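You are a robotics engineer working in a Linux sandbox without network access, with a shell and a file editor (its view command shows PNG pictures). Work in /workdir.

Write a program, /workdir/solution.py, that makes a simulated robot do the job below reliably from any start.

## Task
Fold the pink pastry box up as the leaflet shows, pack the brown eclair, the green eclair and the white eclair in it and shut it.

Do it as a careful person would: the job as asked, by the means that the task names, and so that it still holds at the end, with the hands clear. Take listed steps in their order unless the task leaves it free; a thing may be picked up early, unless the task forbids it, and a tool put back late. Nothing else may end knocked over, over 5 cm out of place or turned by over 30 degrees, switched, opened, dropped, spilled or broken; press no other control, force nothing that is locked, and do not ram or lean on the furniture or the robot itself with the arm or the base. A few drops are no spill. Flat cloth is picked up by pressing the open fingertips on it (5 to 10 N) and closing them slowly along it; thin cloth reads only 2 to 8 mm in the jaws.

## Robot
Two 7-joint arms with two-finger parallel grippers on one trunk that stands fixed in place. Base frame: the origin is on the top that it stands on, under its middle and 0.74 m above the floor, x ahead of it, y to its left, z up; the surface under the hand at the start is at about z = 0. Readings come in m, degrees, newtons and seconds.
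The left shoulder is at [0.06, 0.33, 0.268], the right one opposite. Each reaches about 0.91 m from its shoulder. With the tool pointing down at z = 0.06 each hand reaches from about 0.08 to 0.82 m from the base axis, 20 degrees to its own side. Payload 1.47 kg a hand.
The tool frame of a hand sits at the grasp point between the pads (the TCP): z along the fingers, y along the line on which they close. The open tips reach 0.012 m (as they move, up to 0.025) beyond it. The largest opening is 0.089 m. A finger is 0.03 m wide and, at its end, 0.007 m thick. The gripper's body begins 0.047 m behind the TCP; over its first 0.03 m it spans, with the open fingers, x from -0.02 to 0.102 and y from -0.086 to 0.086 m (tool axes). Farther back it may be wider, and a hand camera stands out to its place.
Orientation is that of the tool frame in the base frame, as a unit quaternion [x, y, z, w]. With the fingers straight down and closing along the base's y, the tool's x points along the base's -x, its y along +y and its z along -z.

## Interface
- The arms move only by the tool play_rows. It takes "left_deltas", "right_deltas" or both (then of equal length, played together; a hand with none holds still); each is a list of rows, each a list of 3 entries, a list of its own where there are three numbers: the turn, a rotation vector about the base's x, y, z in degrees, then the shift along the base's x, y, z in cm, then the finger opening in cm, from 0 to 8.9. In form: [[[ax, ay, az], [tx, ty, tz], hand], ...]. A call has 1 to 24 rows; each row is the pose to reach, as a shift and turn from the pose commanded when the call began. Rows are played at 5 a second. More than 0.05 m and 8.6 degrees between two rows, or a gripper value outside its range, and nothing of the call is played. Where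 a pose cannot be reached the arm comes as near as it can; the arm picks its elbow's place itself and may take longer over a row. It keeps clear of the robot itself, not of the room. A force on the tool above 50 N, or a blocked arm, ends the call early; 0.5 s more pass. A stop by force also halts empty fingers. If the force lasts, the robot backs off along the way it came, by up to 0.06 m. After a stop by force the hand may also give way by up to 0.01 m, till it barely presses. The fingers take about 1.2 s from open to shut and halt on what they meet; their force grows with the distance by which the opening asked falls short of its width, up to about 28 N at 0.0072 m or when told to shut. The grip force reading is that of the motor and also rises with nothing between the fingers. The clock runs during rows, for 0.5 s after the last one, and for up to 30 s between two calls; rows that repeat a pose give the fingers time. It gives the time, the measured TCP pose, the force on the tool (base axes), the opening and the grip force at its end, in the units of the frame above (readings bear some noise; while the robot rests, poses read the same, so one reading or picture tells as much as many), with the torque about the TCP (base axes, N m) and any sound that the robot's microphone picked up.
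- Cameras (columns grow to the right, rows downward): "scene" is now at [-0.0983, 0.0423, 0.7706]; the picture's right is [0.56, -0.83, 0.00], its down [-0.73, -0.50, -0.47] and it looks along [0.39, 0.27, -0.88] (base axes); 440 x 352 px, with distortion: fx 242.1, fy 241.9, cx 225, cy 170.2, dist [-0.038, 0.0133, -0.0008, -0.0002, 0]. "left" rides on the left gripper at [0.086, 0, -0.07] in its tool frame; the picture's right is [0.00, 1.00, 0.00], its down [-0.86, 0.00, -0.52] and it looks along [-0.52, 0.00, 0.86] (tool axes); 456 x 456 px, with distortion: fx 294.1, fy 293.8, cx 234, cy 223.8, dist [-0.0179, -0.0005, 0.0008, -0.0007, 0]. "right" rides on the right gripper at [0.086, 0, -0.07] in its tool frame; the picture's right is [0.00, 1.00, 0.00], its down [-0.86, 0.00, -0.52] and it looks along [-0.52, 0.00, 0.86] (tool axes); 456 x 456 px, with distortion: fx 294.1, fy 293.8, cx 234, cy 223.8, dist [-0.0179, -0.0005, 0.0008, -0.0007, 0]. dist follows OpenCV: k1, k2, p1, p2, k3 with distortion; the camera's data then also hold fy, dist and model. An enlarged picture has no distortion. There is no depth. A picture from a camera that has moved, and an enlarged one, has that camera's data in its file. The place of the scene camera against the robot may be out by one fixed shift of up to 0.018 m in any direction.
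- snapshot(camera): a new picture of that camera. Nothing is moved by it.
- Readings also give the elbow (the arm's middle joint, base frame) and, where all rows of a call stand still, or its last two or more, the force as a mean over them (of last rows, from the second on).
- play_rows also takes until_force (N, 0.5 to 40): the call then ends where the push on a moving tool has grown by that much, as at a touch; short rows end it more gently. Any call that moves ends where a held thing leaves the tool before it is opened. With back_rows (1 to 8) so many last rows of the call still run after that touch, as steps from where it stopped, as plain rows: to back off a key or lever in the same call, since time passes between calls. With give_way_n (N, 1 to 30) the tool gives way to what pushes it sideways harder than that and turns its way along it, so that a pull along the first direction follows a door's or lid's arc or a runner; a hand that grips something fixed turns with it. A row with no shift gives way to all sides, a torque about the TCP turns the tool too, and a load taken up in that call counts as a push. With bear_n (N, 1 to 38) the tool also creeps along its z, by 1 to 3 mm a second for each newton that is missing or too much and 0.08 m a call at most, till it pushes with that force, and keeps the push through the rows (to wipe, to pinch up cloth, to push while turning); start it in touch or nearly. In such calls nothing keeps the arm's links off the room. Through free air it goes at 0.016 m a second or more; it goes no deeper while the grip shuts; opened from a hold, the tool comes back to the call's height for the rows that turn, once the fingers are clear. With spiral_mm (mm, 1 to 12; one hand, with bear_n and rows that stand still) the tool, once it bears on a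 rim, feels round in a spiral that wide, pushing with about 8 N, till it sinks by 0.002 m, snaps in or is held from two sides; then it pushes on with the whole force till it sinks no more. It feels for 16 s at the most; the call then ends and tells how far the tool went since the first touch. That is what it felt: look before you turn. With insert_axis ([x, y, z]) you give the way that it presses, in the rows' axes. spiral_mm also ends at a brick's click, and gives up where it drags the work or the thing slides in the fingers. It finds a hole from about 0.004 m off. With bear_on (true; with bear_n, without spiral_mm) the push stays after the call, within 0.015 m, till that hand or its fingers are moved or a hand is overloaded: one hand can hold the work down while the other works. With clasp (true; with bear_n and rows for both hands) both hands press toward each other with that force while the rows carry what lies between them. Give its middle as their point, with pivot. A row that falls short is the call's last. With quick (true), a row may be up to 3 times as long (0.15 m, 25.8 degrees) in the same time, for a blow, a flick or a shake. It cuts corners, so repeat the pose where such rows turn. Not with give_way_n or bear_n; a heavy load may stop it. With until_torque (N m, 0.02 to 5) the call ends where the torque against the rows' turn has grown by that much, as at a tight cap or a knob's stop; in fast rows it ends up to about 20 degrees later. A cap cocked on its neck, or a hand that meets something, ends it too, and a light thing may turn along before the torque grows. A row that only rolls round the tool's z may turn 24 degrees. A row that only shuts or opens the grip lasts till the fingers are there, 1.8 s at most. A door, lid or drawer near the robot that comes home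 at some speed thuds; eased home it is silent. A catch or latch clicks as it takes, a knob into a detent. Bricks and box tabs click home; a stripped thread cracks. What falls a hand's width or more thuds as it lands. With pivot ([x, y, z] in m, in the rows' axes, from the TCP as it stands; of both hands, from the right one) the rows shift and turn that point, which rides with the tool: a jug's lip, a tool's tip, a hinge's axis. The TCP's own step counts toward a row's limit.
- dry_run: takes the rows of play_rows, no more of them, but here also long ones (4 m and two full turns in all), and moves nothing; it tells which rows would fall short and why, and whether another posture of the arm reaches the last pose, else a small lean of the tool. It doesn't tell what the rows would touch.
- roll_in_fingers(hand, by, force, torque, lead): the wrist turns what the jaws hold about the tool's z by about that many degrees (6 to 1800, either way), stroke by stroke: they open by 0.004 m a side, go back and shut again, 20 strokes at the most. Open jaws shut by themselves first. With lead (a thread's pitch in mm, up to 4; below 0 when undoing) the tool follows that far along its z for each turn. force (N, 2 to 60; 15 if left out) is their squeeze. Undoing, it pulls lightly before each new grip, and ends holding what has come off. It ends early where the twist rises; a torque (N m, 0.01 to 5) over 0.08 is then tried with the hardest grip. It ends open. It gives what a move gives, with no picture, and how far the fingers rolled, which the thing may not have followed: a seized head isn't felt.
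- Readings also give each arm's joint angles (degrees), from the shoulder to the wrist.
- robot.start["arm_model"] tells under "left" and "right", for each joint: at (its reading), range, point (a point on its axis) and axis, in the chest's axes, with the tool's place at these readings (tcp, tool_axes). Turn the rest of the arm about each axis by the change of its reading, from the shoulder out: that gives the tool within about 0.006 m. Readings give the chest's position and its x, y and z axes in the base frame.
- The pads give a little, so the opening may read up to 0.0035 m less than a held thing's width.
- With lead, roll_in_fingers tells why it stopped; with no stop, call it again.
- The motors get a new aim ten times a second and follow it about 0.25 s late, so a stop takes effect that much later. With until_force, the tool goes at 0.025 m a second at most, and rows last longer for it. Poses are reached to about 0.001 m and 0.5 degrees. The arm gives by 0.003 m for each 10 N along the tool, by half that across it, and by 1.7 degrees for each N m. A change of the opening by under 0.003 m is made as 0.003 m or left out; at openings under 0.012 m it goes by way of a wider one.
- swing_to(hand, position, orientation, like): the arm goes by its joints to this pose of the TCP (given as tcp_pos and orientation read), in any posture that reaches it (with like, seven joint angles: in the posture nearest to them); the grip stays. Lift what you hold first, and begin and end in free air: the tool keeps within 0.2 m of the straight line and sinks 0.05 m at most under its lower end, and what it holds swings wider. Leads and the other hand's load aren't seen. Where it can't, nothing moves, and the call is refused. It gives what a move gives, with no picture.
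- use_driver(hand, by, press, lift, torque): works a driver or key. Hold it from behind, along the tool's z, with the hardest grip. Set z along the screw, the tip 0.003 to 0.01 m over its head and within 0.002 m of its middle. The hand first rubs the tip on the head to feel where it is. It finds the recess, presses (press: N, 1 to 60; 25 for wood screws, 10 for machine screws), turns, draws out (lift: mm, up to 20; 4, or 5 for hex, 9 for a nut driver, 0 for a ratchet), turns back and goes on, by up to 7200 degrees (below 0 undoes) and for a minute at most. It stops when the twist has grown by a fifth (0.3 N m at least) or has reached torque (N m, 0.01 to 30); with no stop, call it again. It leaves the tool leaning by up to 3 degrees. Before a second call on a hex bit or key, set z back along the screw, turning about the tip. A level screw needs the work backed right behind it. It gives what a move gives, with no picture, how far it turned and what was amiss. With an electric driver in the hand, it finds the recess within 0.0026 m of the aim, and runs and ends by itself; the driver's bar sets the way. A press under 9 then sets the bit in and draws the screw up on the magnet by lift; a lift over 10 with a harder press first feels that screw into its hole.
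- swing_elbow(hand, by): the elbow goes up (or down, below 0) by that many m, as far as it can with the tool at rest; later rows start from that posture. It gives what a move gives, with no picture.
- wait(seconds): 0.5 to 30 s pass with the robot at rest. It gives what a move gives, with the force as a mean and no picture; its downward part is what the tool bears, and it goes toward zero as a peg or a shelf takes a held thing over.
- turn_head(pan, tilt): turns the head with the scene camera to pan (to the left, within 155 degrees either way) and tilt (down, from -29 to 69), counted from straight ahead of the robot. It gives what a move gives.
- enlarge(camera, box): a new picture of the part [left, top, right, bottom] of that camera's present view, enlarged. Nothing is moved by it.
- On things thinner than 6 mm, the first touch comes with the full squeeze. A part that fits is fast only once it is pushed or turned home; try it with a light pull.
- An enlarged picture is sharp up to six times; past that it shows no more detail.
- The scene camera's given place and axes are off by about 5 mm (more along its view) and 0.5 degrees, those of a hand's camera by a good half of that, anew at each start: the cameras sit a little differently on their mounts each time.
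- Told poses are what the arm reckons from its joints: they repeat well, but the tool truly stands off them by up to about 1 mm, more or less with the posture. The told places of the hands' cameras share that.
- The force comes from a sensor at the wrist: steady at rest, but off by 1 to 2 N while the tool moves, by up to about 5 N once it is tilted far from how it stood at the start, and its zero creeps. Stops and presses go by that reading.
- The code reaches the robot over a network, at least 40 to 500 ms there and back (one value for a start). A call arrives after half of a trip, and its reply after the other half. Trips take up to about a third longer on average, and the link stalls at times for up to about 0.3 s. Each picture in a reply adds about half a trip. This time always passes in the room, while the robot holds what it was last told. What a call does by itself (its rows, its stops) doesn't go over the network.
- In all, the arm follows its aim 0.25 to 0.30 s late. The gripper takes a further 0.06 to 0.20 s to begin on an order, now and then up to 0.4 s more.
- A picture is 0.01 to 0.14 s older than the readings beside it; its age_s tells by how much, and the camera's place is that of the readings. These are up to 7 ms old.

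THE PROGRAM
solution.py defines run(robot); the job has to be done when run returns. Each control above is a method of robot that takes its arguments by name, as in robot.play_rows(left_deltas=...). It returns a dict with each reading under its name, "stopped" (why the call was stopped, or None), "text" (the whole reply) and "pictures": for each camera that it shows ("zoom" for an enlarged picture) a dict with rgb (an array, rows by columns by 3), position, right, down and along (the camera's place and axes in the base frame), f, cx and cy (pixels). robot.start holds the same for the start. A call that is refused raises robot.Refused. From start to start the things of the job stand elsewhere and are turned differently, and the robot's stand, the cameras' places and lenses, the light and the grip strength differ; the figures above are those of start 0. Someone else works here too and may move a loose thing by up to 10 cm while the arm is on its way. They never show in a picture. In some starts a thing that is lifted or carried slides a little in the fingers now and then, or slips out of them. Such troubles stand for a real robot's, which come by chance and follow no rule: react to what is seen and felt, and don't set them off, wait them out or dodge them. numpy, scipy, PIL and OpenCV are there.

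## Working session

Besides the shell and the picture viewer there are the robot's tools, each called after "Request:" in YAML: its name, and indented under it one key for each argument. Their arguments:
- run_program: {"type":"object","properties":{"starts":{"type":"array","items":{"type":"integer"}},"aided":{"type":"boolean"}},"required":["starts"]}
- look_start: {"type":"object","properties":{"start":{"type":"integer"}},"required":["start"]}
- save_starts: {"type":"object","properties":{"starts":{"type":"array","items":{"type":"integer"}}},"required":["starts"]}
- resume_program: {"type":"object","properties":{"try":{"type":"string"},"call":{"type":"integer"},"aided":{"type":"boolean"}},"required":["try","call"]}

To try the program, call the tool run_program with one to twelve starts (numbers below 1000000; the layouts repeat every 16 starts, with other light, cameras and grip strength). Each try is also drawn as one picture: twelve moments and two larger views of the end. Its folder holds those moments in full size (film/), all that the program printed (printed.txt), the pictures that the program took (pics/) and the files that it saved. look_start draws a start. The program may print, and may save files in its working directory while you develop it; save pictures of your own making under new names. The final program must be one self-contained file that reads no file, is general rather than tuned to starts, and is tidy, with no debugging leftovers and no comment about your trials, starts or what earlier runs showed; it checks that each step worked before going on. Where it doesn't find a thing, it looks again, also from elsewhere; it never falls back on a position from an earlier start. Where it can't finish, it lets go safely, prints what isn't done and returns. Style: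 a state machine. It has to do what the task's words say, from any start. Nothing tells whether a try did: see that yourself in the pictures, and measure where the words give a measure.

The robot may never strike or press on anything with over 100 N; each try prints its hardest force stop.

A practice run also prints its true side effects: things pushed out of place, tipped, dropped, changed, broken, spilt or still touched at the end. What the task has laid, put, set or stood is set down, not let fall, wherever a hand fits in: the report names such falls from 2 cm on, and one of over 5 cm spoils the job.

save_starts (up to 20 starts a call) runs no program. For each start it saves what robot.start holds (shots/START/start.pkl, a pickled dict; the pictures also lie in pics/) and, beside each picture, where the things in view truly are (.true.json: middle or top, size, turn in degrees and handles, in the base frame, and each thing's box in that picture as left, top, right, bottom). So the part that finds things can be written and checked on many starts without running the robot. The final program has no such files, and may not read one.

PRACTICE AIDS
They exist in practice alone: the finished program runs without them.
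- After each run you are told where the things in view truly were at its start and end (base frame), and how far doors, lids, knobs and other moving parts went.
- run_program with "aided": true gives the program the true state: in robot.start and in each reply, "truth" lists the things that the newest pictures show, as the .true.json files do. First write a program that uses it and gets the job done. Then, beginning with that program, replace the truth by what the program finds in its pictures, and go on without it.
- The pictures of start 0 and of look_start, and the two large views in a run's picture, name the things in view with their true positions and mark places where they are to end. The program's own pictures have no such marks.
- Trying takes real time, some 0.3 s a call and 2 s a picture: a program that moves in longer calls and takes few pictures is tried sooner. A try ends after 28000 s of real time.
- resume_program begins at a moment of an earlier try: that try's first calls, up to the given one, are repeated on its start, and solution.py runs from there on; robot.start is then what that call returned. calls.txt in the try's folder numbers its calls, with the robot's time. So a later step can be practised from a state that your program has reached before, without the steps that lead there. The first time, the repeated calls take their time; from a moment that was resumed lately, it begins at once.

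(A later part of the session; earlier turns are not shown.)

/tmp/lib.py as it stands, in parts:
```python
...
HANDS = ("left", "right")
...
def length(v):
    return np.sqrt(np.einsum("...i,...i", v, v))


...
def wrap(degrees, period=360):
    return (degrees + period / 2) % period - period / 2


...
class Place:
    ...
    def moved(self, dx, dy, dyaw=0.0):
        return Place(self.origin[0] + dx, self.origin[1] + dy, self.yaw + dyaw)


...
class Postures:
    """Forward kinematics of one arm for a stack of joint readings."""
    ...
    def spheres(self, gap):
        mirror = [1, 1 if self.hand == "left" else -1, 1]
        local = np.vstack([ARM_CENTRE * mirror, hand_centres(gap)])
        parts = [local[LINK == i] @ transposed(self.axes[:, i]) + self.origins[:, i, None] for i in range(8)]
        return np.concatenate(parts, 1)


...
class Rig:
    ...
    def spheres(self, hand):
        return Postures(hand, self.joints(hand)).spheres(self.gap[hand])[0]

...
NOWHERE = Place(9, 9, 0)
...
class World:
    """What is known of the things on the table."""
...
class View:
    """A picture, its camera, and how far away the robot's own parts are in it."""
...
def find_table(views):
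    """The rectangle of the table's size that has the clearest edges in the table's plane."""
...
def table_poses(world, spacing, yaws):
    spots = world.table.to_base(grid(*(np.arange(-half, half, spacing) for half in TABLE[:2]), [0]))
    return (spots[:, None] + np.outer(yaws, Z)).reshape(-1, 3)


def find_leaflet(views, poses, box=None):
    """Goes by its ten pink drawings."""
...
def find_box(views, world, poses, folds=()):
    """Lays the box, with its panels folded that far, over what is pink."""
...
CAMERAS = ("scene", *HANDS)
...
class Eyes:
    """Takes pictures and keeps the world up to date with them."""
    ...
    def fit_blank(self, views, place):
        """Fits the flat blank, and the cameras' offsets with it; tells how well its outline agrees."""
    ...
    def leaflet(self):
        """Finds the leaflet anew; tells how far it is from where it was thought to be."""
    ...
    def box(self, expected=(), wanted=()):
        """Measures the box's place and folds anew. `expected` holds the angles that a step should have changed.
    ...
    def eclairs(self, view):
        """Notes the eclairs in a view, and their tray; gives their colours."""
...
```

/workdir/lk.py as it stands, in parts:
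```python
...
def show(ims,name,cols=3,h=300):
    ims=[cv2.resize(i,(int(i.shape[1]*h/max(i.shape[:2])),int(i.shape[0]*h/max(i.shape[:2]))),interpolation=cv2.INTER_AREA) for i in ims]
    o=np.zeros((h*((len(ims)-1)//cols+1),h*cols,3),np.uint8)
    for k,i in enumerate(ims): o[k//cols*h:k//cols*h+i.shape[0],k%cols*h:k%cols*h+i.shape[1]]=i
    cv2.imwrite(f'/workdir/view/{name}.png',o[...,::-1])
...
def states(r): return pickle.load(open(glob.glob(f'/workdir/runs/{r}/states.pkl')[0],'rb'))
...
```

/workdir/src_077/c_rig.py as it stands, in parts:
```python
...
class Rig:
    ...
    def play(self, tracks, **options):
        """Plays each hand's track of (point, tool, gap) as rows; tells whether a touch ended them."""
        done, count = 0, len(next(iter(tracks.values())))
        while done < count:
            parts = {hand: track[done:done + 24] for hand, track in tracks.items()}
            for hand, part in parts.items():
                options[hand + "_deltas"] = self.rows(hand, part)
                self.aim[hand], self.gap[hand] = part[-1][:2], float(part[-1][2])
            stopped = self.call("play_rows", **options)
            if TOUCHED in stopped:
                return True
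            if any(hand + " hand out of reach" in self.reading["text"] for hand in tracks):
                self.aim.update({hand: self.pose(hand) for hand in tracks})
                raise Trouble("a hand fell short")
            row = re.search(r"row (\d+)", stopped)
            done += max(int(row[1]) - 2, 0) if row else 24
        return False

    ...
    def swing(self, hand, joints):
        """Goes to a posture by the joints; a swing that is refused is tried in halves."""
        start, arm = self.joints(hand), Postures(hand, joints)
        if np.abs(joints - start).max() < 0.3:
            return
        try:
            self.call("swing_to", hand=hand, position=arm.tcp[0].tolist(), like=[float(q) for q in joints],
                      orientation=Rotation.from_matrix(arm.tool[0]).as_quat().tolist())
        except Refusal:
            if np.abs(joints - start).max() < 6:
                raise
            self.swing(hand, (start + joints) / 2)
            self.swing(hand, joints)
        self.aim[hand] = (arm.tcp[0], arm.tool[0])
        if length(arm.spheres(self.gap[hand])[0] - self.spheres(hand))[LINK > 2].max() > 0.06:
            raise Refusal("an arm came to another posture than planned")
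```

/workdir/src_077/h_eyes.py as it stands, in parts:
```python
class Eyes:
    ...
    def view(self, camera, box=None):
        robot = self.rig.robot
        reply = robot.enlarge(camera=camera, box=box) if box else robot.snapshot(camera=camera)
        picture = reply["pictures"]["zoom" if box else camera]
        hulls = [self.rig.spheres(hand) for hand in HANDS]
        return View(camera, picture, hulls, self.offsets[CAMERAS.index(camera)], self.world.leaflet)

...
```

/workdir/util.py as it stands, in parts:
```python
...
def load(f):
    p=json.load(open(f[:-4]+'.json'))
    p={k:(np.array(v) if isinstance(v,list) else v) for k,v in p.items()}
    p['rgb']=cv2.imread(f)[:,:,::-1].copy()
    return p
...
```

View /workdir/view/a.png

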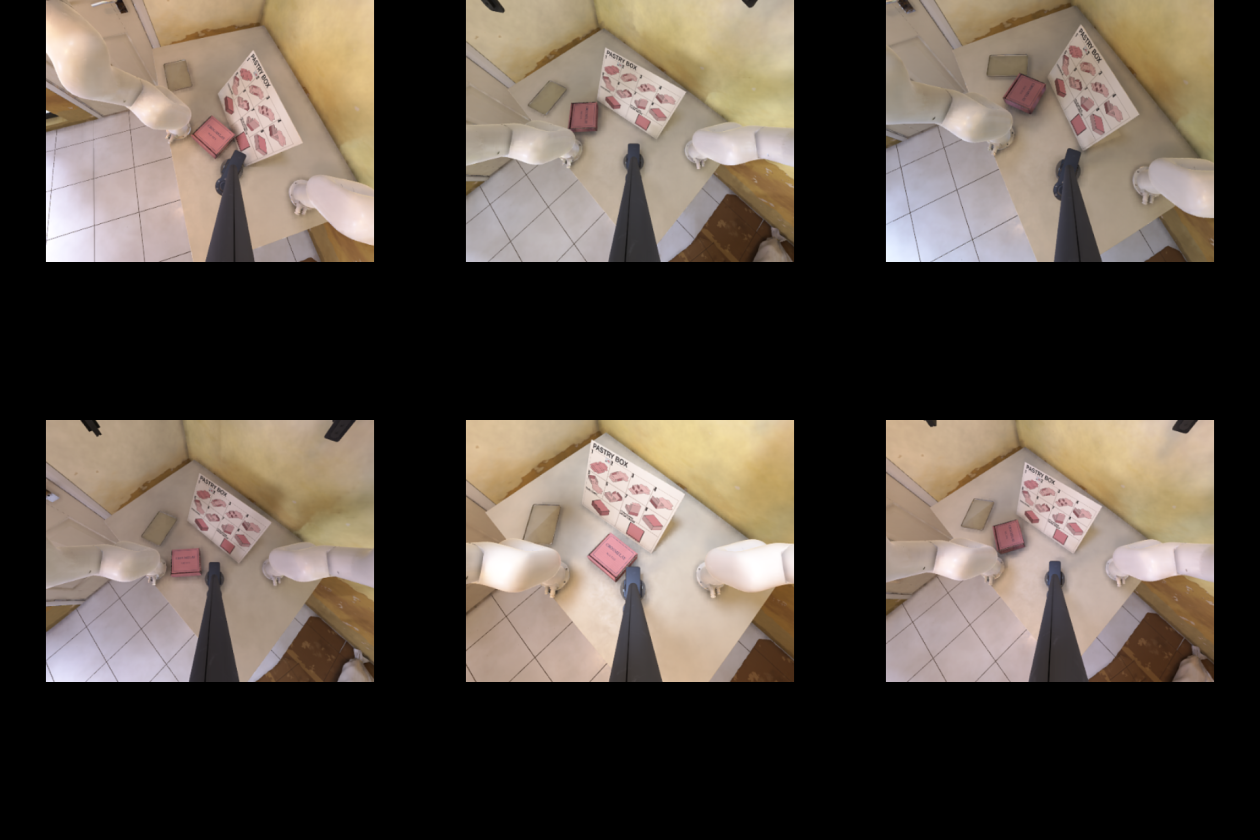

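View /workdir/runs/077_start87/film.png

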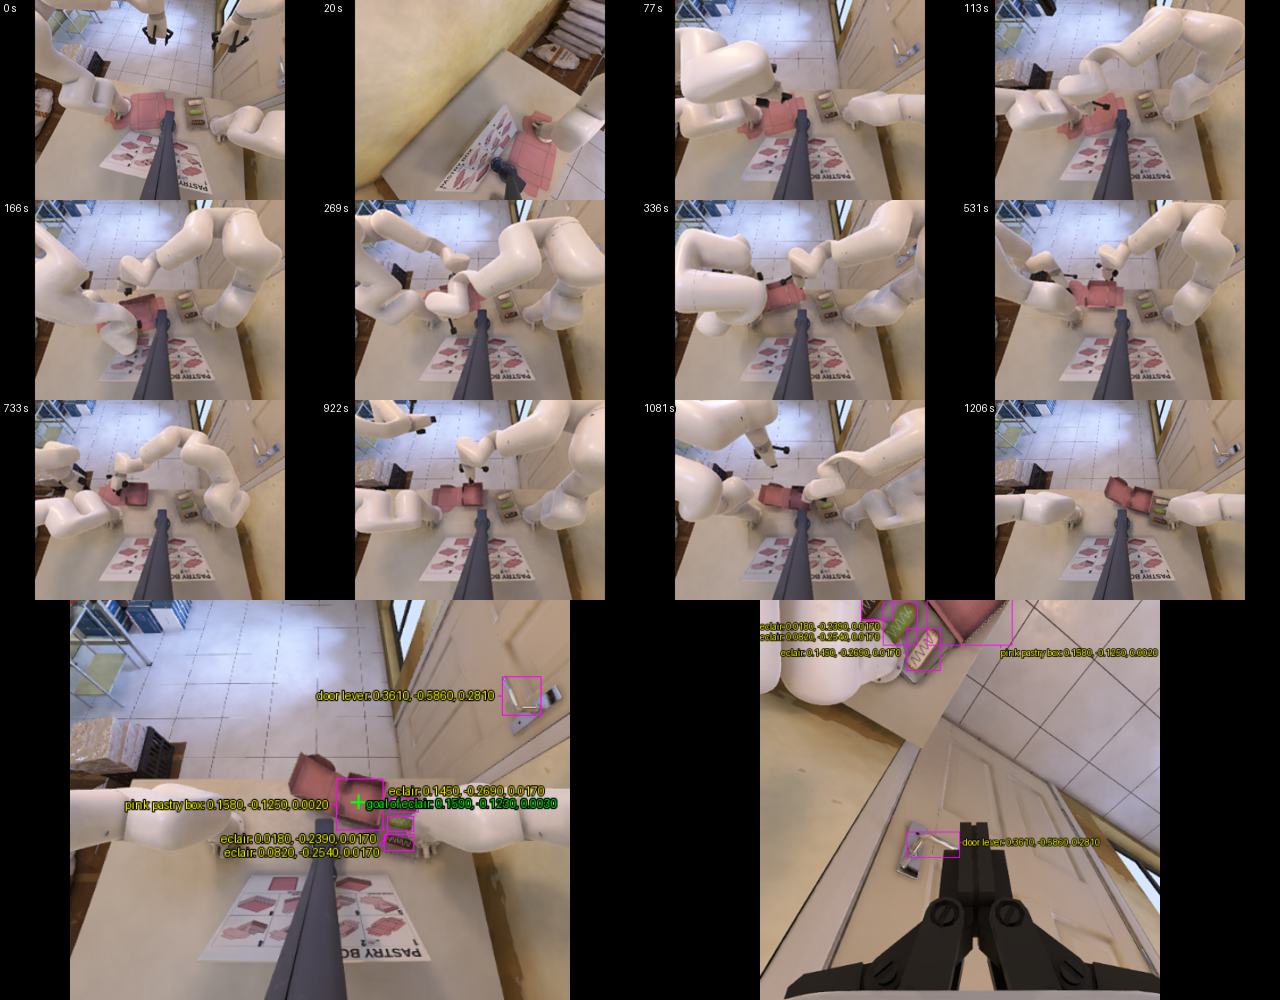

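```bash
cd /workdir; awk '$2>985' runs/077_start87/calls.txt | cut -c1-90 | awk '{printf "%s; ", $0} END {print ""}' | sed 's/ s / /g; s/swing_to/sw/g; s/play_rows/pr/g; s/snapshot/sn/g'| cut -c1-2500; ls runs/077_start87/pics/*.png | tail -50 | xargs -n1 basename | tr '\n' ' '; cat runs/077_start87/pics/$(ls runs/077_start87/pics | grep zoom.json | tail -1) | head -c 700
```

```text
462 986.7 pr; 463 987.6 pr; 464 991.1 pr; 465 994.6 pr; 466 999.1 pr; 467 1001.5 pr; 468 1003.0 pr; 469 1004.5 pr; 470 1004.6 sn; 471 1004.9 sn; 472 1005.2 enlarge; 473 1006.3 sn; 474 1006.5 sn; 475 1006.8 enlarge; 476 1011.0 pr; 477 1013.4 sw; 478 1014.9 sw; 479 1016.4 sw; 480 1018.6 sw; 481 1020.0 sw; 482 1021.3 sw; 483 1021.5 sn; 484 1021.8 enlarge; 485 1026.6 pr; 486 1030.8 sw; 487 1032.3 sw; 488 1033.9 sw; 489 1035.5 sw; 490 1037.0 sw; 491 1038.7 sw; 492 1040.2 sw; 493 1041.8 sw; 494 1044.1 sw; 495 1045.6 sw; 496 1048.0 sw; 497 1048.2 dry_run; 498 1048.4 sn; 499 1048.6 sn; 500 1048.9 enlarge; 501 1053.2 pr; 502 1055.5 pr; 503 1057.9 pr; 504 1060.6 pr; 505 1062.3 pr; 506 1066.3 pr; 507 1067.6 pr; 508 1068.5 pr; 509 1070.0 pr; 510 1071.6 pr; 511 1071.8 sn; 512 1072.0 sn; 513 1072.3 enlarge; 514 1075.2 pr; 515 1080.8 sw; 516 1082.2 sw; 517 1083.8 sw; 518 1085.5 sw; 519 1086.9 sw; 520 1088.2 sw; 521 1089.5 sw; 522 1090.8 sw; 523 1090.9 dry_run; 524 1091.1 sn; 525 1091.5 sn; 526 1091.7 enlarge; 527 1096.0 pr; 528 1098.2 pr; 529 1100.6 pr; 530 1106.1 pr; 531 1111.6 pr; 532 1113.7 pr; 533 1115.2 pr; 534 1116.7 pr; 535 1116.8 sn; 536 1117.1 sn; 537 1117.4 enlarge; 538 1133.5 pr; 539 1137.5 sw; 540 1139.1 sw; 541 1140.6 sw; 542 1141.7 sw; 543 1143.8 sw; 544 1145.8 sw; 545 1147.9 sw; 546 1149.9 sw; 547 1151.7 sw; 548 1152.0 dry_run; 549 1152.1 sn; 550 1152.4 sn; 551 1152.7 enlarge; 552 1154.5 sn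; 553 1154.8 sn; 554 1155.0 enlarge; 555 1155.7 sn; 556 1163.5 sn; 557 1163.8 sn; 558 1164.0 enlarge; 559 1169.0 sn; 560 1169.3 sn; 561 1169.5 enlarge; 562 1174.5 sn; 563 1174.7 sn; 564 1175.0 enlarge; 565 1180.1 sn; 566 1180.4 sn; 567 1180.7 enlarge; 568 1186.3 sn; 569 1186.5 sn; 570 1186.8 enlarge; 571 1191.9 sn; 572 1192.1 sn; 573 1192.4 enlarge; 574 1198.1 sn; 575 1198.4 sn; 576 1198.8 enlarge; 577 1200.9 sw; 578 1202.5 sw; 579 1204.0 sw; 580 1205.6 sw; 
502_right.png 503_zoom.png 516_left.png 517_right.png 518_zoom.png 519_left.png 520_right.png 521_zoom.png 529_left.png 531_zoom.png 545_left.png 546_right.png 547_zoom.png 558_left.png 559_right.png 560_zoom.png 572_left.png 573_right.png 574_zoom.png 583_left.png 584_right.png 585_zoom.png 598_left.png 599_right.png 600_zoom.png 601_left.png 602_right.png 603_zoom.png 604_left.png 605_left.png 606_right.png 607_zoom.png 608_left.png 609_right.png 610_zoom.png 611_left.png 612_right.png 613_zoom.png 614_left.png 615_right.png 616_zoom.png 617_left.png 618_right.png 619_zoom.png 620_left.png 621_right.png 622_zoom.png 623_left.png 624_right.png 625_zoom.png {"position": [-0.0963, 0.0001, 0.7621], "right": [0.0013, -1.0, 0.0], "down": [-0.932, -0.0012, -0.3626], "along": [0.3626, 0.0005, -0.932], "f": 657.9, "cx": 184.3, "cy": 186.0, "age_s": 0.017}
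```

```bash
cd /workdir; ./py <<'E'
def ld(f): return cv2.imread('runs/077_start87/pics/'+f+'.png')[...,::-1]
show([ld(f) for f in '547_zoom 560_zoom 574_zoom 585_zoom 584_right 600_zoom 599_right 603_zoom'.split()],'a',4,300)
E
```

```text
(no output)
```

View /workdir/view/a.png

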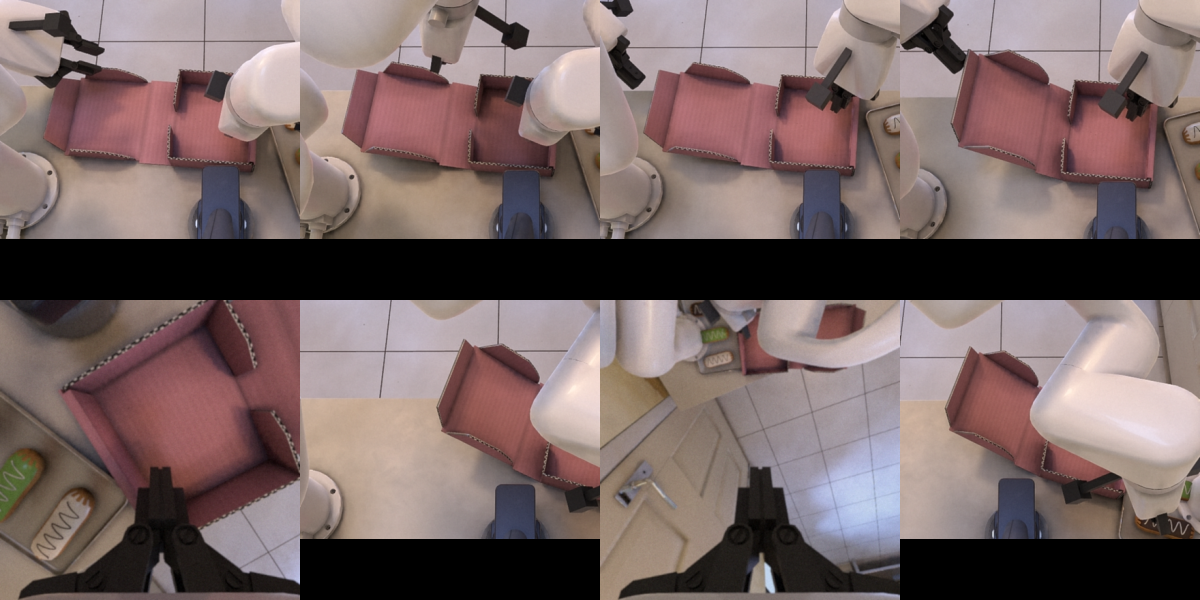

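```bash
cd /workdir; cat src/g_stage.py; sed -n '/^class Lifting/,/^class Rolling/p' src/f_fold.py
```

```text
# ---------------------------------------------------------------- the steps of the leaflet

FRONT = ("front wall", "wall top", "inner wall")
LID = ("lid", "lid flap", "left lid wing", "right lid wing")


def card_points(angles):
    return np.vstack([np.vstack([PANELS[name].outline, rim_points(PANELS[name].outline, 0.05)[0]]) @ axes.T + shift
                      for name, (axes, shift) in panel_frames(angles).items()])


def card_room(world, points):
    """Clearance of stacks of card points from the things, and from the stand, whose feet clear flat card."""
    things = np.minimum(world.leaflet_distance(points), world.tray_distance(points))
    stand = np.min([pillar_distance(points, hand) for hand in HANDS]
                   + [length(points - centre) - radius for centre, radius in zip(POST[:6], POST_RADIUS)], 0)
    return (np.minimum(things, world.wall_distance(points)).min(-1),
            np.where(points[..., 2] > 0.012, stand, 1).min(-1))


class Step:
    """A part of the job. `result` holds the angles that it gives to panels; the `witnesses` must be seen after it."""

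    result, witnesses, locks = {}, (), False


class Folding(Step):
    """A fold by one hand while the other holds the box. It has worked once its panel is at `enough` degrees."""

    def __init__(self, work, holder, enough, result, sweep=(), worked=()):
        self.name, self.work, self.holder = work.name, work, holder
        self.enough, self.result, self.sweep, self.worked = enough, result, sweep, worked
        self.title, self.witnesses, self.angles = "folding the " + work.name, [work.name], None

    def is_done(self, world):
        return world.angles[self.name] >= self.enough

    def prepare(self, angles):
        """Works out the ways, and the points that the card will newly pass through."""
        if angles != self.angles:
            self.angles, self.ways = dict(angles), {}
            now = card_points(angles)
            later = np.array([card_points({**angles, **state}) for state in (self.result, *self.sweep)])
            self.swept = np.vstack([now[:1], later[length(later - now) > 0.003]])

    def best(self, rig, world, box, angles):
        """The cost and the choices of the best team with the box at that place."""
        def options(hand, part, most, worked=()):
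            if part not in self.ways:
                self.ways[part] = part.ways(angles)
            return choices(world, box, angles, hand, rig.joints(hand), self.ways[part], most, worked)

        self.prepare(angles)
        best = (np.inf, None)
        for hand in HANDS if min(card_room(world, box.to_base(self.swept))) > 0 else ():
            workers = options(hand, self.work, 40, self.worked)
            if workers and workers[0].cost < best[0]:
                best = min(best, self.helped(workers, functools.partial(options, OTHER[hand])), key=cost_of)
        return best

    def helped(self, workers, options):
        return best_team(workers, options(self.holder, 200))

    def run(self, rig, world, team):
        worker, holder = team
        self.holder.hold(rig, world.box, holder.hand, holder.way)
        self.work.do(rig, world.box, worker.hand, worker.way)
        self.holder.let_go(rig, world.box, holder.hand, holder.way)


class Locking(Folding):
    """Rolls the front wall over the ears and clicks its tabs into the floor."""

    locks = True

    def __init__(self):
        walls = ("front wall", "left side", "right side")
        upright = dict.fromkeys(walls + ("left front ear", "right front ear"), 89.5)
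        result = {**upright, "wall top": 81, "inner wall": 99}
        super().__init__(Rolling(), Squaring(), 80, result, worked=FRONT)
        self.seating, self.witnesses, self.signs = Seating(), walls, 0

    def is_done(self, world):
        """The walls must stay upright; each of the two clicks that was not heard calls for another go."""
        return self.signs >= 3 and min(world.angles[name] for name in self.witnesses) > self.enough

    def helped(self, workers, options):
        """The helper first squares the sides and must then be able to seat the wall."""
        holders, seaters, best = options(self.holder, 200), options(self.seating, 200, FRONT), (np.inf, None)
        for worker in workers:
            cost, team = best_team([worker], holders)
            best = min(best, (0.7 * (cost + self.seater(worker, seaters)[0]), team), key=cost_of)
        return best

    @staticmethod
    def seater(worker, seaters):
        return best_team([Choice(worker.hand, worker.way, worker.joints[-1:], 0)], seaters)

    def run(self, rig, world, team):
        worker, hand, rig.clicks = team[0], team[1].hand, 0
        super().run(rig, world, team)
        world.angles.update(self.result)
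        rig.grip(hand, 0)
        for _ in range(3):
            ways = self.ways[self.seating]
            seaters = choices(world, world.box, world.angles, hand, rig.joints(hand), ways, 200, FRONT)
            pair = self.seater(worker, seaters)[1]
            if pair and rig.clicks < 2:
                world.shunned[hand].append(pair[1].joints[0])
                with contextlib.suppress(Refusal):
                    travel(rig, world, {hand: pair[1].joints[0]})
                    self.seating.do(rig, world.box, hand, pair[1].way)
        self.work.let_go(rig, world.box, worker.hand, worker.way)
        self.signs += 1 + rig.clicks


class Reviewing(Step):
    """Stands for folds that later work may have undone: they are looked at, and made again if need be."""

    def __init__(self, title, steps):
        self.title, self.steps = title, steps

    def best(self, rig, world, box, angles):
        return 0, None


class Closing(Folding):
    """One hand brings the lid over while the other tucks its flap in."""

    def __init__(self):
        result = {"back wall": 88, "lid": 93, "lid flap": 86}
        super().__init__(Shutting(), Tucking(), 172, result, [{"back wall": 70}], LID)

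    def is_done(self, world):
        return world.angles["back wall"] + world.angles["lid"] >= self.enough

    def run(self, rig, world, team):
        box, shutting, tucking = world.box, self.work, self.holder
        (pusher, push), (tucker, tuck) = ((choice.hand, choice.way) for choice in team)
        astride = functools.partial(shutting.astride, push.tool)
        tucking.hold(rig, box, tucker, tuck)
        rig.through(pusher, box.to_base(push.path[:-3]), step=0.012)
        if rig.through(pusher, box.to_base(push.path[-3:]), step=0.005, until_force=18):
            rig.through(pusher, box.to_base([*push.path[-3:2:-1], push.path[3] - 0.05 * push.tool[:, 2]]))
            raise Trouble("the lid does not go into the box")
        spanning = np.linspace(push.path[-1], astride(57), 9)
        rig.play({pusher: track(box, spanning, push.tool, np.linspace(0, shutting.GAP, 9))})
        tucking.let_go(rig, box, tucker, tuck)
        rig.through(pusher, box.to_base(astride(64)), step=0.004)
        bend, lead = np.split(tuck.path, [len(tucking.BEND)])
        rig.through(tucker, box.to_base(bend), step=0.006)
        rig.play({pusher: track(box, [astride(stage[0]) for stage in tucking.LEAD], push.tool, shutting.GAP),
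                  tucker: track(box, lead, tuck.tool, 0)}, until_force=15)
        rig.through(tucker, box.to_base([lead[-1] - 0.02 * Y, tuck.points[0]]))
        rig.through(pusher, box.to_base(astride(93)), step=0.003, until_force=15)
        rig.through(pusher, box.to_base(np.array([astride(88), push.points[-1]]) + 0.003 * Y), step=0.005)


def folding_steps():
    """The steps in their order; those in one group may go in any order."""
    sides, back_ears, front_ears, lid_parts, back_ears_again = [], [], [], [], []
    on_inner_wall = Pressing([(0, -0.15)], -90, 24, swivel=2.5)
    on_lid = Pressing([(0, 0.2)], 90, 24, swivel=2.5)
    for word, s in SIDES:
        side, back_ear, front_ear, wing = (f"{word} {part}" for part in ("side", "back ear", "front ear", "lid wing"))
        holder = Pressing([(-0.03 * s, y) for y in (-0.04, 0, 0.045)], 90 + 90 * s, 34)
        sides.append(Folding(Raising(side, 141, (-0.045, 0, 0.045)), holder, 55, {side: 69}, [{side: 25}]))
        back_ears.append(Folding(Sweeping(back_ear, 170, dwell=3), on_inner_wall, 78, {back_ear: 86}))
        back_ears_again.append(Folding(Sweeping(back_ear, 160, dwell=3), on_lid, 81, {back_ear: 87}))
        front_ears.append(Folding(Sweeping(front_ear, 140), on_lid, 60, {front_ear: 72}))
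        holder = Pressing([(-0.025 * s, y) for y in (0.17, 0.22)], 90 + 90 * s, 34)
        lid_parts.append(Folding(Raising(wing, 171, (-0.0145 * s,)), holder, 78, {wing: 88}, [{wing: 25}]))
    holder = Pressing([(-0.025, 0.035), (0, 0.045), (0.025, 0.035)], 90, 34)
    front = Folding(RaisingFront(), holder, 35, {"front wall": 52, "inner wall": 22}, [{"front wall": 15}], FRONT)
    holder = Pressing([(0, 0.14), (0, 0.16)], -90, 34)
    lid_parts.append(Folding(Raising("lid flap", 100, (0,)), holder, 30, {"lid flap": 48}))
    holder = Pressing([(-0.02, -0.03), (0.02, -0.03)], -90, 20, swivel=0)
    lifting = Folding(Lifting(), holder, 10, {"back wall": 16}, [{"back wall": 40}], LID)
    holder = Pressing([(0, -0.03)], -90, 20, swivel=0)
    pushing = Folding(Pushing(), holder, 27, {"back wall": 38, "lid": 3}, [{"back wall": 70}], LID)
    return [sides, back_ears, front_ears, [front], [Locking()], lid_parts,
            [Reviewing("checking the back ears", back_ears_again)], [lifting], [pushing]]
class Lifting:
    """Takes the lid by a wing and swings it off the table with the back wall."""

    name = "back wall"
    GAP = 0.024

    def ways(self, angles):
        ways = []
        for word, yaw, lean in itertools.product(HANDS, (90, 270), (22, 35, 48)):
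            wing = Crease(word + " lid wing", {})
            tool = turn(wing.axis, 8) @ pointing_down(yaw, lean, 90)
            point = wing.at(0.026, 97, 0) + 0.01 * Y - tool[:, 2] * tip_reach(0)
            poses = [(axes @ point + shift, axes @ tool) for axes, shift in map(lid_frame, np.linspace(0, 60, 16))]
            keys = [(point + 0.05 * Z, tool), *poses[::3], (poses[-1][0] + 0.02 * Z, poses[-1][1])]
            ways.append(Way(*zip(*keys), self.GAP, poses=poses))
        return ways

    def do(self, rig, box, hand, way):
        come_down(rig, hand, box.to_base(way.points[1]))
        rig.grip(hand, 0)
        rig.play({hand: track(box, *zip(*way.poses), 0.0)})
        rig.grip(hand, self.GAP)
        rig.through(hand, box.to_base(way.points[-1]))


def on_panel(name, angles, radius, tool):
    """The TCP that puts shut fingertips on the middle line of a panel's outer face."""
    axes, shift = panel_frames(angles)[name]
    return standing_on(axes @ (PANELS[name].pivot + radius * Y - CARD / 2 * Z) + shift, tool, 0, -axes[:, 2])


class Pushing:
    """Gets under the end of the lid and pushes the back wall upright."""

    name = "back wall"
    # angles of the back wall and the lid, and where on the lid the finger bears
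    STAGES = [(50, 3, 0.115), (68, 5, 0.114), (85, 8, 0.112), (90, 18, 0.11)]

    def tools(self):
        return [pointing_down(*choice) for choice in itertools.product(range(0, 360, 90), (20, 35, 48), (55, 90, 125))]

    def paths(self, angles):
        under = min(angles["back wall"] + 0.7 * angles["lid"] - 6, 36)
        stages = [(under, 0, 0.145), (under, 0, 0.118), (under / 2 + 25, 0, 0.116)] + self.STAGES
        for tool in self.tools():
            path = np.array([on_panel("lid", {"back wall": back, "lid": lid}, radius, tool)
                             for back, lid, radius in stages])
            wedge = under + np.degrees(np.arctan2(-tool[1, 2], -tool[2, 2]))
            if wedge > 42 and path[1, 2] > standing_on(0.002 * Z, tool, 0)[2]:
                yield tool, path

    def ways(self, angles):
        return [Way([path[0] - 0.06 * tool[:, 2], *path[::2], path[3] - 0.05 * tool[:, 2]],
                    tool, 0.0, abs(tool[0, 2]), path=path)
                for tool, path in self.paths(angles)]

    def do(self, rig, box, hand, way):
        rig.through(hand, box.to_base([*way.path, *way.path[:2:-1], way.points[-1]]), step=0.012)


class Shutting(Pushing):
    """Pushes the lid over, then spans its crease: one finger presses, the other backs the box."""

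    name = "lid"
    STAGES = Pushing.STAGES + [(90, 32, 0.102), (90, 45, 0.094), (90, 57, 0.084)]
    GAP = 0.085

    def tools(self):
        return [pointing_down(yaw, 33, 90) for yaw in (0, 180)]

    def astride(self, tool, lid):
        across = np.cross(X, tool[:, 2]) * self.GAP / 2
        ahead = 2 * across[1] - CARD
        height = (CARD / 2 + ahead * np.cos(np.radians(lid))) / np.sin(np.radians(lid))
        crease = Crease("lid", {"back wall": 90})
        return crease.pivot - ahead * Y + height * Z + across - tool[:, 2] * tip_reach(self.GAP)

    def ways(self, angles):
        return [Way([path[0] - 0.06 * tool[:, 2], *path[::2], *(self.astride(tool, lid) for lid in (64, 92, 55))],
                    tool, 0.0, path=path) for tool, path in self.paths(angles)]


class Tucking(Pressing):
    """Holds the front wall down while the lid comes over, then bends the flap in behind it."""

    # angles of the lid and the flap, and where on the flap the finger bears
    BEND = [(64, 30, 0.034), (64, 45, 0.034), (64, 60, 0.033), (64, 74, 0.031), (64, 88, 0.029), (64, 102, 0.027),
            (64, 116, 0.026)]
    LEAD = [(lid, 118, 0.026) for lid in (66, 68, 70, 72, 74, 75)]

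    GAP = 0.017

    def __init__(self):
        super().__init__([(0, -0.066, 0.046)], 90, 12)

    def hold(self, rig, box, hand, way):
        rig.through(hand, box.to_base(way.points[-1] + 0.006 * Z))
        rig.through(hand, box.to_base(way.points[-1] - 0.008 * Z), step=0.002, until_force=4)
        self.strain = bear(rig, hand, -self.force * Z)

    def let_go(self, rig, box, hand, way):
        """Comes off the wall and out from under the flap."""
        free = way.points[-1] + 0.007 * Z
        out = free - 0.04 * Y + 0.02 * Z
        rig.through(hand, [rig.aim[hand][0] - self.strain, *box.to_base([free, out])], rows=2)
        rig.through(hand, box.to_base(out * [1, 1, 0] + (way.path[0] + 0.01) * Z), gap=0.0)

    def on_flap(self, tool, lid, flap, wanted):
        """As near to the flap's edge as the front wall lets the finger come."""
        for radius in np.arange(wanted, 0.016, -0.001):
            point = on_panel("lid flap", {"back wall": 90, "lid": lid, "lid flap": flap}, radius, tool)
            if point[2] > standing_on(0.057 * Z, tool, 0)[2]:
                return point
        return None

    def ways(self, angles):
        ways = []
        for yaw, lean, toward in itertools.product((0, 180), (54,), (-90, -100, -80)):
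            tool = pointing_down(yaw, lean, toward)
            point = self.spots[0] - tool[:, 2] * tip_reach(self.GAP)
            path = [self.on_flap(tool, *stage) for stage in self.BEND + self.LEAD]
            if path[-1] is not None:
                ways.append(Way([point - 0.07 * tool[:, 2], point], tool, self.GAP, abs(toward + 90) / 30,
                                path=np.array(path)))
        return ways


class Sweeping:
    """Swings an ear of a raised side inward with an upright finger."""

    def __init__(self, name, over, dwell=0):
        self.name, self.over, self.dwell = name, over, dwell

    def path(self, angles, tool, degrees):
        panel = PANELS[self.name]
        side, inward = Crease(panel.parent, {}), -PANELS[panel.parent].outward
        points = []
        for a, height in zip(np.radians(degrees), np.interp(degrees, (60, 130), (0.028, 0.012))):
            hinge = side.at(height, angles[panel.parent], 0) * X + panel.pivot * Y + 0.012 * Z
            ahead = inward * np.cos(a) - panel.outward * np.sin(a)
            girth = np.abs(ahead @ tool[:, :2]) @ [FINGER_HALF_WIDTH, 0.008] + CARD / 2
            points.append(hinge + 0.036 * (panel.outward * np.cos(a) + inward * np.sin(a)) - ahead * girth)
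        return np.array(points) - tool[:, 2] * tip_reach(0)

    def ways(self, angles):
        ways = []
        for yaw in range(0, 360, 30):
            tool = pointing_down(yaw)
            path = self.path(angles, tool, [angles[self.name] - 30, 50, self.over, 65])
            lift = (ABOVE_WALLS - 0.005) * Z
            ways.append(Way([path[0] + lift, *path, path[-1] + lift], tool, 0.0, angles=dict(angles)))
        return ways

    def do(self, rig, box, hand, way):
        sweep = [*np.linspace(way.angles[self.name] - 30, self.over, 12), *[self.over] * self.dwell,
                 *np.linspace(self.over, 65, 5)]
        come_down(rig, hand, box.to_base(way.points[1]))
        rig.through(hand, box.to_base([*self.path(way.angles, way.tool, sweep), way.points[-1]]), step=0.025)


class Rolling:
```

```bash
cd /workdir; cat src/c_rig.py; sed -n 1,131p src/b_arm.py
```

```text
TOUCHED = "as much as was asked"
PARTED = "held thing left the tool"


class Rig:
    """The robot's calls in terms of absolute poses; keeps the newest readings."""

    def __init__(self, robot):
        self.robot = robot
        self.reading = robot.start
        self.aim = {hand: self.pose(hand) for hand in HANDS}
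        self.gap = {hand: float(np.clip(self.opening(hand), 0, 0.089)) for hand in HANDS}
        self.clicks = 0
        self.carrying = False

    def pose(self, hand):
        return (np.array(self.reading[hand + "_tcp_pos"]),
                Rotation.from_quat(self.reading[hand + "_orientation"]).as_matrix())

    def joints(self, hand):
        return np.array(self.reading[hand + "_joint angles"], float)

    def force(self, hand):
        return np.array(self.reading.get(hand + "_mean force", self.reading[hand + "_force"]))

    def opening(self, hand):
        return self.reading[hand + "_finger_gap"]

    def spheres(self, hand):
        return Postures(hand, self.joints(hand)).spheres(self.gap[hand])[0]

    def give(self, hand):
        return Postures(hand, self.joints(hand)).give()[0]

    def call(self, name, **arguments):
        """Makes a call; gives the reason if it was stopped."""
        try:
            self.reading = getattr(self.robot, name)(**arguments)
        except self.robot.Refused as refusal:
            self.aim = {hand: self.pose(hand) for hand in HANDS}
            raise Refusal(f"{name} was refused: {refusal}")
        self.clicks += str(self.reading.get("heard")).count("click")
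        stopped = self.reading["stopped"] or ""
        if stopped:
            self.aim = {hand: self.pose(hand) for hand in HANDS}
            if TOUCHED not in stopped and (PARTED not in stopped or self.carrying):
                raise Trouble(stopped)
        return stopped

    def rows(self, hand, track):
        """The rows for a track; their turns go on past half a circle without a jump."""
        (origin, axes), rows, last = self.aim[hand], [], 0
        for point, tool, gap in track:
            twist = Rotation.from_matrix(tool @ axes.T).as_rotvec(degrees=True)
            last = twist - 360 * unit(twist) if length(twist - last) > 200 else twist
            rows.append([last.tolist(), ((point - origin) * 100).tolist(), float(gap * 100)])
        return rows

    def rehearse(self, arms):
        """Asks the robot whether the arms can follow these postures; the first to finish stays."""
        count = max(len(arm.tcp) for arm in arms.values())
        if count > 1:
            steps = np.linspace(1, count - 1, min(count - 1, 24)).round().astype(int)
            rows = {hand + "_deltas": self.rows(hand, [(arm.tcp[k], arm.tool[k], self.gap[hand])
                                                       for k in np.minimum(steps, len(arm.tcp) - 1)])
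                    for hand, arm in arms.items()}
            try:
                verdict = self.robot.dry_run(**rows)["text"]
            except self.robot.Refused as refusal:
                raise Refusal(refusal)
            if "fall short" in verdict:
                raise Refusal(verdict)

    def play(self, tracks, **options):
        """Plays each hand's track of (point, tool, gap) as rows; tells whether a touch ended them."""
        done, count = 0, len(next(iter(tracks.values())))
        while done < count:
            parts = {hand: track[done:done + 24] for hand, track in tracks.items()}
            for hand, part in parts.items():
                options[hand + "_deltas"] = self.rows(hand, part)
                self.aim[hand], self.gap[hand] = part[-1][:2], float(part[-1][2])
            stopped = self.call("play_rows", **options)
            if TOUCHED in stopped:
                return True
            if any(hand + " hand out of reach" in self.reading["text"] for hand in tracks):
                self.aim.update({hand: self.pose(hand) for hand in tracks})
                raise Trouble("a hand fell short")
            row = re.search(r"row (\d+)", stopped)
            done += max(int(row[1]) - 2, 0) if row else 24
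        return False

    def through(self, hand, points, tools=None, gap=None, step=0.02, rows=1, **options):
        """Goes along straight lines through the points, `step` m a row at most."""
        point, old = self.aim[hand]
        points = np.reshape(points, (-1, 3))
        tools = np.broadcast_to(old if tools is None else tools, (len(points), 3, 3))
        gap = self.gap[hand] if gap is None else gap
        track = []
        for goal, tool in zip(points, tools):
            twist = Rotation.from_matrix(tool @ old.T).as_rotvec()
            n = int(max(rows, np.ceil(length(goal - point) / step), np.ceil(np.degrees(length(twist)) / 7)))
            track += [(point + (goal - point) * k / n, Rotation.from_rotvec(twist * k / n).as_matrix() @ old, gap)
                      for k in range(1, n + 1)]
            point, old = goal, tool
        return self.play({hand: track}, **options)

    def shift(self, hand, by, **options):
        return self.through(hand, self.aim[hand][0] + by, **options)

    def grip(self, hand, gap):
        if abs(gap - self.gap[hand]) > 1e-4:
            self.shift(hand, 0 * Z, gap=gap)

    def swing(self, hand, joints):
        """Goes to a posture by the joints; a swing that is refused is tried in halves."""
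        start, arm = self.joints(hand), Postures(hand, joints)
        if np.abs(joints - start).max() < 0.3:
            return
        try:
            self.call("swing_to", hand=hand, position=arm.tcp[0].tolist(), like=[float(q) for q in joints],
                      orientation=Rotation.from_matrix(arm.tool[0]).as_quat().tolist())
        except Refusal:
            if np.abs(joints - start).max() < 6:
                raise
            self.swing(hand, (start + joints) / 2)
            self.swing(hand, joints)
        self.aim[hand] = (arm.tcp[0], arm.tool[0])
        if length(arm.spheres(self.gap[hand])[0] - self.spheres(hand))[LINK > 2].max() > 0.06:
            raise Refusal("an arm came to another posture than planned")

# ---------------------------------------------------------------- the arms

SHOULDER = {"left": np.array([0.06, 0.33, 0.268]), "right": np.array([0.06, -0.33, 0.268])}
JOINT_SIGN = {"left": np.array([-1.0, 1, -1, 1, -1, 1, -1]), "right": np.ones(7)}
JOINT_LOW = np.array([-175.0, -116, -175, -3, -175, -95, -175])
JOINT_HIGH = np.array([175.0, 118, 175, 181, 175, 178, 175])
UPPER_ARM = np.array([0.0525, 0, 0.293])
FOREARM = np.array([-0.0775, 0, 0.3425])
WRIST_TO_TCP = np.array([-0.076, 0, 0.2468])
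JOINT_STIFFNESS = np.array([1500, 1500, 600, 600, 600, 600, 600])
FINGER_HALF_WIDTH = 0.015
FINGER_THICKNESS = 0.0055

# Link number, two end points, radius (mm) and sphere count of the left arm's hull.
ARM_HULL = [
    (0, (0, 0, -245), (0, 0, -120), 52, 4), (1, (0, 5, -75), (0, 25, 0), 52, 3),
    (1, (0, -30, 0), (0, -30, 0), 52, 1), (2, (0, -83, 0), (0, -83, 100), 49, 3),
    (2, (0, -40, 105), (0, 0, 110), 48, 2), (2, (0, 0, 160), (0, 0, 210), 49, 2),
    (3, (25, -10, 250), (52, -20, 293), 49, 2), (3, (52, 28, 293), (52, 28, 293), 46, 1),
    (4, (0, 72, 0), (-77, 72, 80), 44, 3), (4, (-77, 35, 90), (-77, 35, 90), 44, 1),
    (4, (-77, 0, 95), (-77, 0, 220), 44, 4), (5, (0, 45, -85), (0, 55, 0), 39, 3),
    (6, (0, -10, 0), (0, 20, 0), 44, 2), (6, (-38, -3, 0), (-38, -3, 0), 44, 1),
    (6, (-76, 0, -15), (-76, 0, 97), 43, 4),
]
ARM_LINK = np.array([link for link, _, _, _, n in ARM_HULL for _ in range(n)])
ARM_CENTRE = np.vstack([np.linspace(a, b, n) for _, a, b, _, n in ARM_HULL]) / 1000
HAND_RADIUS = [37, 37, 40, 40, 24, 14, 29, 17, 17, 15, 15, 15, 15]
RADIUS = np.array([r for _, _, _, r, n in ARM_HULL for _ in range(n)] + HAND_RADIUS) / 1000
LINK = np.concatenate([ARM_LINK, np.full(len(HAND_RADIUS), 7)])
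ROOMY = RADIUS + 0.008 * (LINK < 7)    # the robot keeps its arms farther apart than its hands
MOVING = slice(4, None)
PALM = slice(len(ARM_LINK), -4)
FINGERS = slice(-4, None)


def tip_reach(gap):
    """How far the fingertips stand beyond the TCP; the linkage swings them on an arc."""
    return np.sqrt(0.055 ** 2 - (gap / 2 - 0.009) ** 2) - 0.0299


def hand_centres(gap):
    tip, half = tip_reach(gap), gap / 2
    body = [(0, 0.018, -0.08), (0, -0.018, -0.08), (0, 0.01, -0.115), (0, -0.01, -0.115),
            (0.093, 0, -0.082), (0.06, 0, -0.103), (-0.042, 0, -0.1)]
    jaw = [(0.036 + 0.78 * half, tip - 0.073), (half + 0.005, tip - 0.036), (half + 0.003, tip - 0.012)]
    return np.array(body + [(0, s * y, z) for y, z in jaw for s in (1, -1)])


class Postures:
    """Forward kinematics of one arm for a stack of joint readings."""

    def __init__(self, hand, joints):
        self.hand = hand
        angles = np.radians(np.atleast_2d(joints)) * JOINT_SIGN[hand] + np.pi * np.eye(7)[6]
        axes = [np.tile(np.eye(3), (len(angles), 1, 1))]
        for i in range(7):
            axes.append(axes[-1] @ about(1 if i % 2 else 2, angles[:, i]))
        shoulder = np.tile(SHOULDER[hand], (len(angles), 1))
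        self.elbow = shoulder + axes[3] @ UPPER_ARM
        wrist = self.elbow + axes[4] @ FOREARM
        self.tcp = wrist + axes[6] @ WRIST_TO_TCP
        self.tool = axes[7]
        self.axes = np.stack(axes, 1)
        self.origins = np.stack([shoulder] * 4 + [self.elbow, wrist, wrist, self.tcp], 1)

    def jacobian(self):
        spin = np.stack([self.axes[:, i + 1, :, 1 if i % 2 else 2] for i in range(7)], 1)
        spin = spin * JOINT_SIGN[self.hand][:, None]
        return transposed(np.concatenate([np.cross(spin, self.tcp[:, None] - self.origins[:, 1:]), spin], 2))

    def give(self):
        """How far the tool gives under a force, in m for each N."""
        jac, along = self.jacobian()[:, :3], self.tool[:, :, 2:]
        return jac / JOINT_STIFFNESS @ transposed(jac) + 1.4e-4 * np.eye(3) + 1e-4 * along @ transposed(along)

    def spheres(self, gap):
        mirror = [1, 1 if self.hand == "left" else -1, 1]
        local = np.vstack([ARM_CENTRE * mirror, hand_centres(gap)])
        parts = [local[LINK == i] @ transposed(self.axes[:, i]) + self.origins[:, i, None] for i in range(8)]
        return np.concatenate(parts, 1)


def joint_margin(joints):
    return np.minimum(joints - JOINT_LOW, JOINT_HIGH - joints).min(-1)


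def solve_postures(hand, points, tools, step=8):
    """All postures, by steps of the last joint, for a stack of poses; also the pose of each."""
    t7 = np.radians(np.arange(-164.0, 165, step))
    wrist_axes = np.reshape(tools, (-1, 1, 3, 3)) @ about(2, -t7 - np.pi)
    span = np.reshape(points, (-1, 1, 3)) - wrist_axes @ WRIST_TO_TCP - SHOULDER[hand]
    a, b = length(UPPER_ARM), length(FOREARM)
    bend = np.arctan2(UPPER_ARM[0], UPPER_ARM[2]) - np.arctan2(FOREARM[0], FOREARM[2])
    found = []
    with np.errstate(invalid="ignore"):
        t4 = np.arccos((length(span) ** 2 - a * a - b * b) / (2 * a * b)) + bend
        u = about(1, -t4) @ UPPER_ARM + FOREARM
        v = apply(transposed(wrist_axes), span)
        roll = np.arcsin(-v[..., 1] / u[..., 0])
        for t5, s in itertools.product((roll, np.pi - roll), (1, -1)):
            t6 = np.arctan2(u[..., 0] * np.cos(t5), u[..., 2]) - np.arctan2(v[..., 0], v[..., 2])
            m = wrist_axes @ about(1, -t6) @ about(2, -t5) @ about(1, -t4)
            found.append(np.stack([np.arctan2(s * m[..., 1, 2], s * m[..., 0, 2]), s * np.arccos(m[..., 2, 2]),
                                   np.arctan2(s * m[..., 2, 1], -s * m[..., 2, 0]), t4, t5, t6, t7 + 0 * t4], -1))
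        joints = wrap(np.degrees(np.concatenate(found, 1)) * JOINT_SIGN[hand])
        good = joint_margin(joints) > 8
    return joints[good], np.nonzero(good)[0]


def follow(hand, joints, points, tools):
    """The postures that the controller takes for nearby poses: the least joint motion."""
    for _ in range(8):
        arm = Postures(hand, joints)
        twist = np.cross(transposed(arm.tool), transposed(tools)).sum(-2) / 2
        miss = np.concatenate([points - arm.tcp, twist], 1)
        size = length(miss * [1, 1, 1, 0.2, 0.2, 0.2])
        miss *= 0.035 / np.maximum(size, 0.035)[:, None]
        jac = arm.jacobian()
        pull = np.linalg.solve(jac @ transposed(jac) + 1e-5 * np.eye(6), miss[..., None])
        joints = joints + np.degrees(transposed(jac) @ pull)[..., 0]
        if size.max() < 0.003:
            break
    return joints, size < 0.003


def hull_gap(a, radius_a, b, radius_b):
    """The least distance between two (stacks of) sets of spheres."""
    squared = length(a)[..., :, None] ** 2 + length(b)[..., None, :] ** 2 - 2 * a @ transposed(b)
    return (np.sqrt(np.maximum(squared, 0)) - radius_a[:, None] - radius_b).min((-1, -2))
```

```bash
cd /workdir; cat >> lk.py <<'E'
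import json
def plainpic(run,name):
    p=json.load(open(f'/workdir/runs/{run}/pics/{name}.json'));p['rgb']=cv2.imread(f'/workdir/runs/{run}/pics/{name}.png')[...,::-1].copy();return p
def plainnames(run): return [f.split('/')[-1][:-4] for f in sorted(glob.glob(f'/workdir/runs/{run}/pics/*.png'))]
REST=[Postures(h,[15,-25,0,75,0,130,0.]).spheres(.089)[0] for h in HANDS]
def plainview(run,name,w=None,hulls=REST,off=None):
    cam=name.split('_')[1].replace('zoom','scene');return View(cam,plainpic(run,name),hulls,np.zeros(9) if off is None else off[CAMERAS.index(cam)],w.leaflet if w else NOWHERE)
def camtool(p):
    A=np.array([p['right'],p['down'],p['along']]).T;B=np.array([[0,1,0],[-.86,0,-.52],[-.52,0,.86]]).T;B=B/length(B.T);T=A@B.T;return np.array(p['position'])-T@[.086,0,-.07],T
def plainsurvey(run):
    w=World();vs=[plainview(run,n) for n in plainnames(run)[3:10]];w.table,c=find_table(vs[:5]);w.leaflet,l=find_leaflet(vs,table_poses(w,.02,range(0,360,8)))
    if abs(wrap(w.leaflet.yaw-w.table.yaw))>90: w.table=w.table.moved(0,0,180)
    e=Eyes(None,w);b=find_box(vs,w,table_poses(w,.025,range(0,360,8)))[0];a=e.fit_blank(vs,b)
    print(run,'table',w.table.pose,round(c,2),'leaflet',w.leaflet.pose,round(l,2),'box',w.box.pose,round(a,2));return w,e,vs
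E
./py <<'E'
for r in ('077_start81','077_start87','077_start83'):
    w,e,vs=plainsurvey(r)
    n=plainnames(r)[10];v=plainview(r,n,w);print(n,e.eclairs(v),'tray',w.tray.pose,{k:x.pose for k,x in w.eclairs.items()})
    pickle.dump(dict(places={k:getattr(w,k).pose for k in('box','leaflet','tray','table')},angles=w.angles,eclairs={k:v.pose for k,v in w.eclairs.items()},offsets=e.offsets,known=e.known),open(f'/tmp/{r}.pkl','wb'))
for r in sorted(glob.glob('runs/0[67]*/states.pkl')):
    n=int(r.split('start')[1].split('/')[0])
    if n%16==1:
        s=pickle.load(open(r,'rb'))
        s=[x for k,x in s if k=='plan']
        if s and s[0]['call']<120: print(r[5:17],{k:v for k,v in s[0]['places'].items()})
E
```

```text
077_start81 table [-0.037 -0.185 89.25 ] 1.94 leaflet [-0.128 -0.292 90.5  ] 0.39 box [  0.207  -0.13  340.055] 0.53
031_right ['white', 'brown', 'green'] tray [ 0.09  -0.48   3.281] {'white': array([ 0.025, -0.484,  5.906]), 'brown': array([ 0.157, -0.477,  1.125]), 'green': array([ 0.09 , -0.48 ,  2.531])}
077_start87 table [-0.135  0.13  90.   ] 1.94 leaflet [-0.17   0.024 90.75 ] 0.7 box [ 0.077  0.152 16.13 ] 0.56
029_left ['white', 'brown', 'green'] tray [ 0.121 -0.166 15.156] {'white': array([ 0.185, -0.148, 18.   ]), 'brown': array([ 0.057, -0.183, 12.375]), 'green': array([ 0.121, -0.166, 15.469])}
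077_start83 table [-0.15 -0.18 90.  ] 2.36 leaflet [-0.209 -0.168 78.5  ] 0.73 box [  0.086  -0.159 333.226] 0.98
030_right ['white', 'brown', 'green'] tray [  0.123  -0.551 152.5  ] {'white': array([  0.181,  -0.581, 155.25 ]), 'brown': array([  0.065,  -0.519, 149.344]), 'green': array([  0.123,  -0.551, 152.156])}
064_start1/s {'box': array([  0.205,  -0.129, 340.119]), 'leaflet': array([-0.125, -0.284, 89.25 ]), 'tray': array([ 0.097, -0.48 ,  3.262]), 'table': array([-0.04, -0.17, 90.  ])}
065_start1/s {'box': array([  0.205,  -0.129, 340.116]), 'leaflet': array([-0.125, -0.284, 89.25 ]), 'tray': array([ 0.096, -0.478,  3.125]), 'table': array([-0.04, -0.17, 90.  ])}
068_start17/ {'box': array([  0.204,  -0.13 , 340.175]), 'leaflet': array([-0.137, -0.292, 89.25 ]), 'tray': array([ 0.098, -0.479,  3.281]), 'table': array([-0.055, -0.185, 90.   ])}
076_start65/ {'box': array([  0.204,  -0.128, 340.13 ]), 'leaflet': array([-0.122, -0.292, 89.5  ]), 'tray': array([ 0.095, -0.477,  3.125]), 'table': array([-0.035, -0.185, 90.   ])}
```

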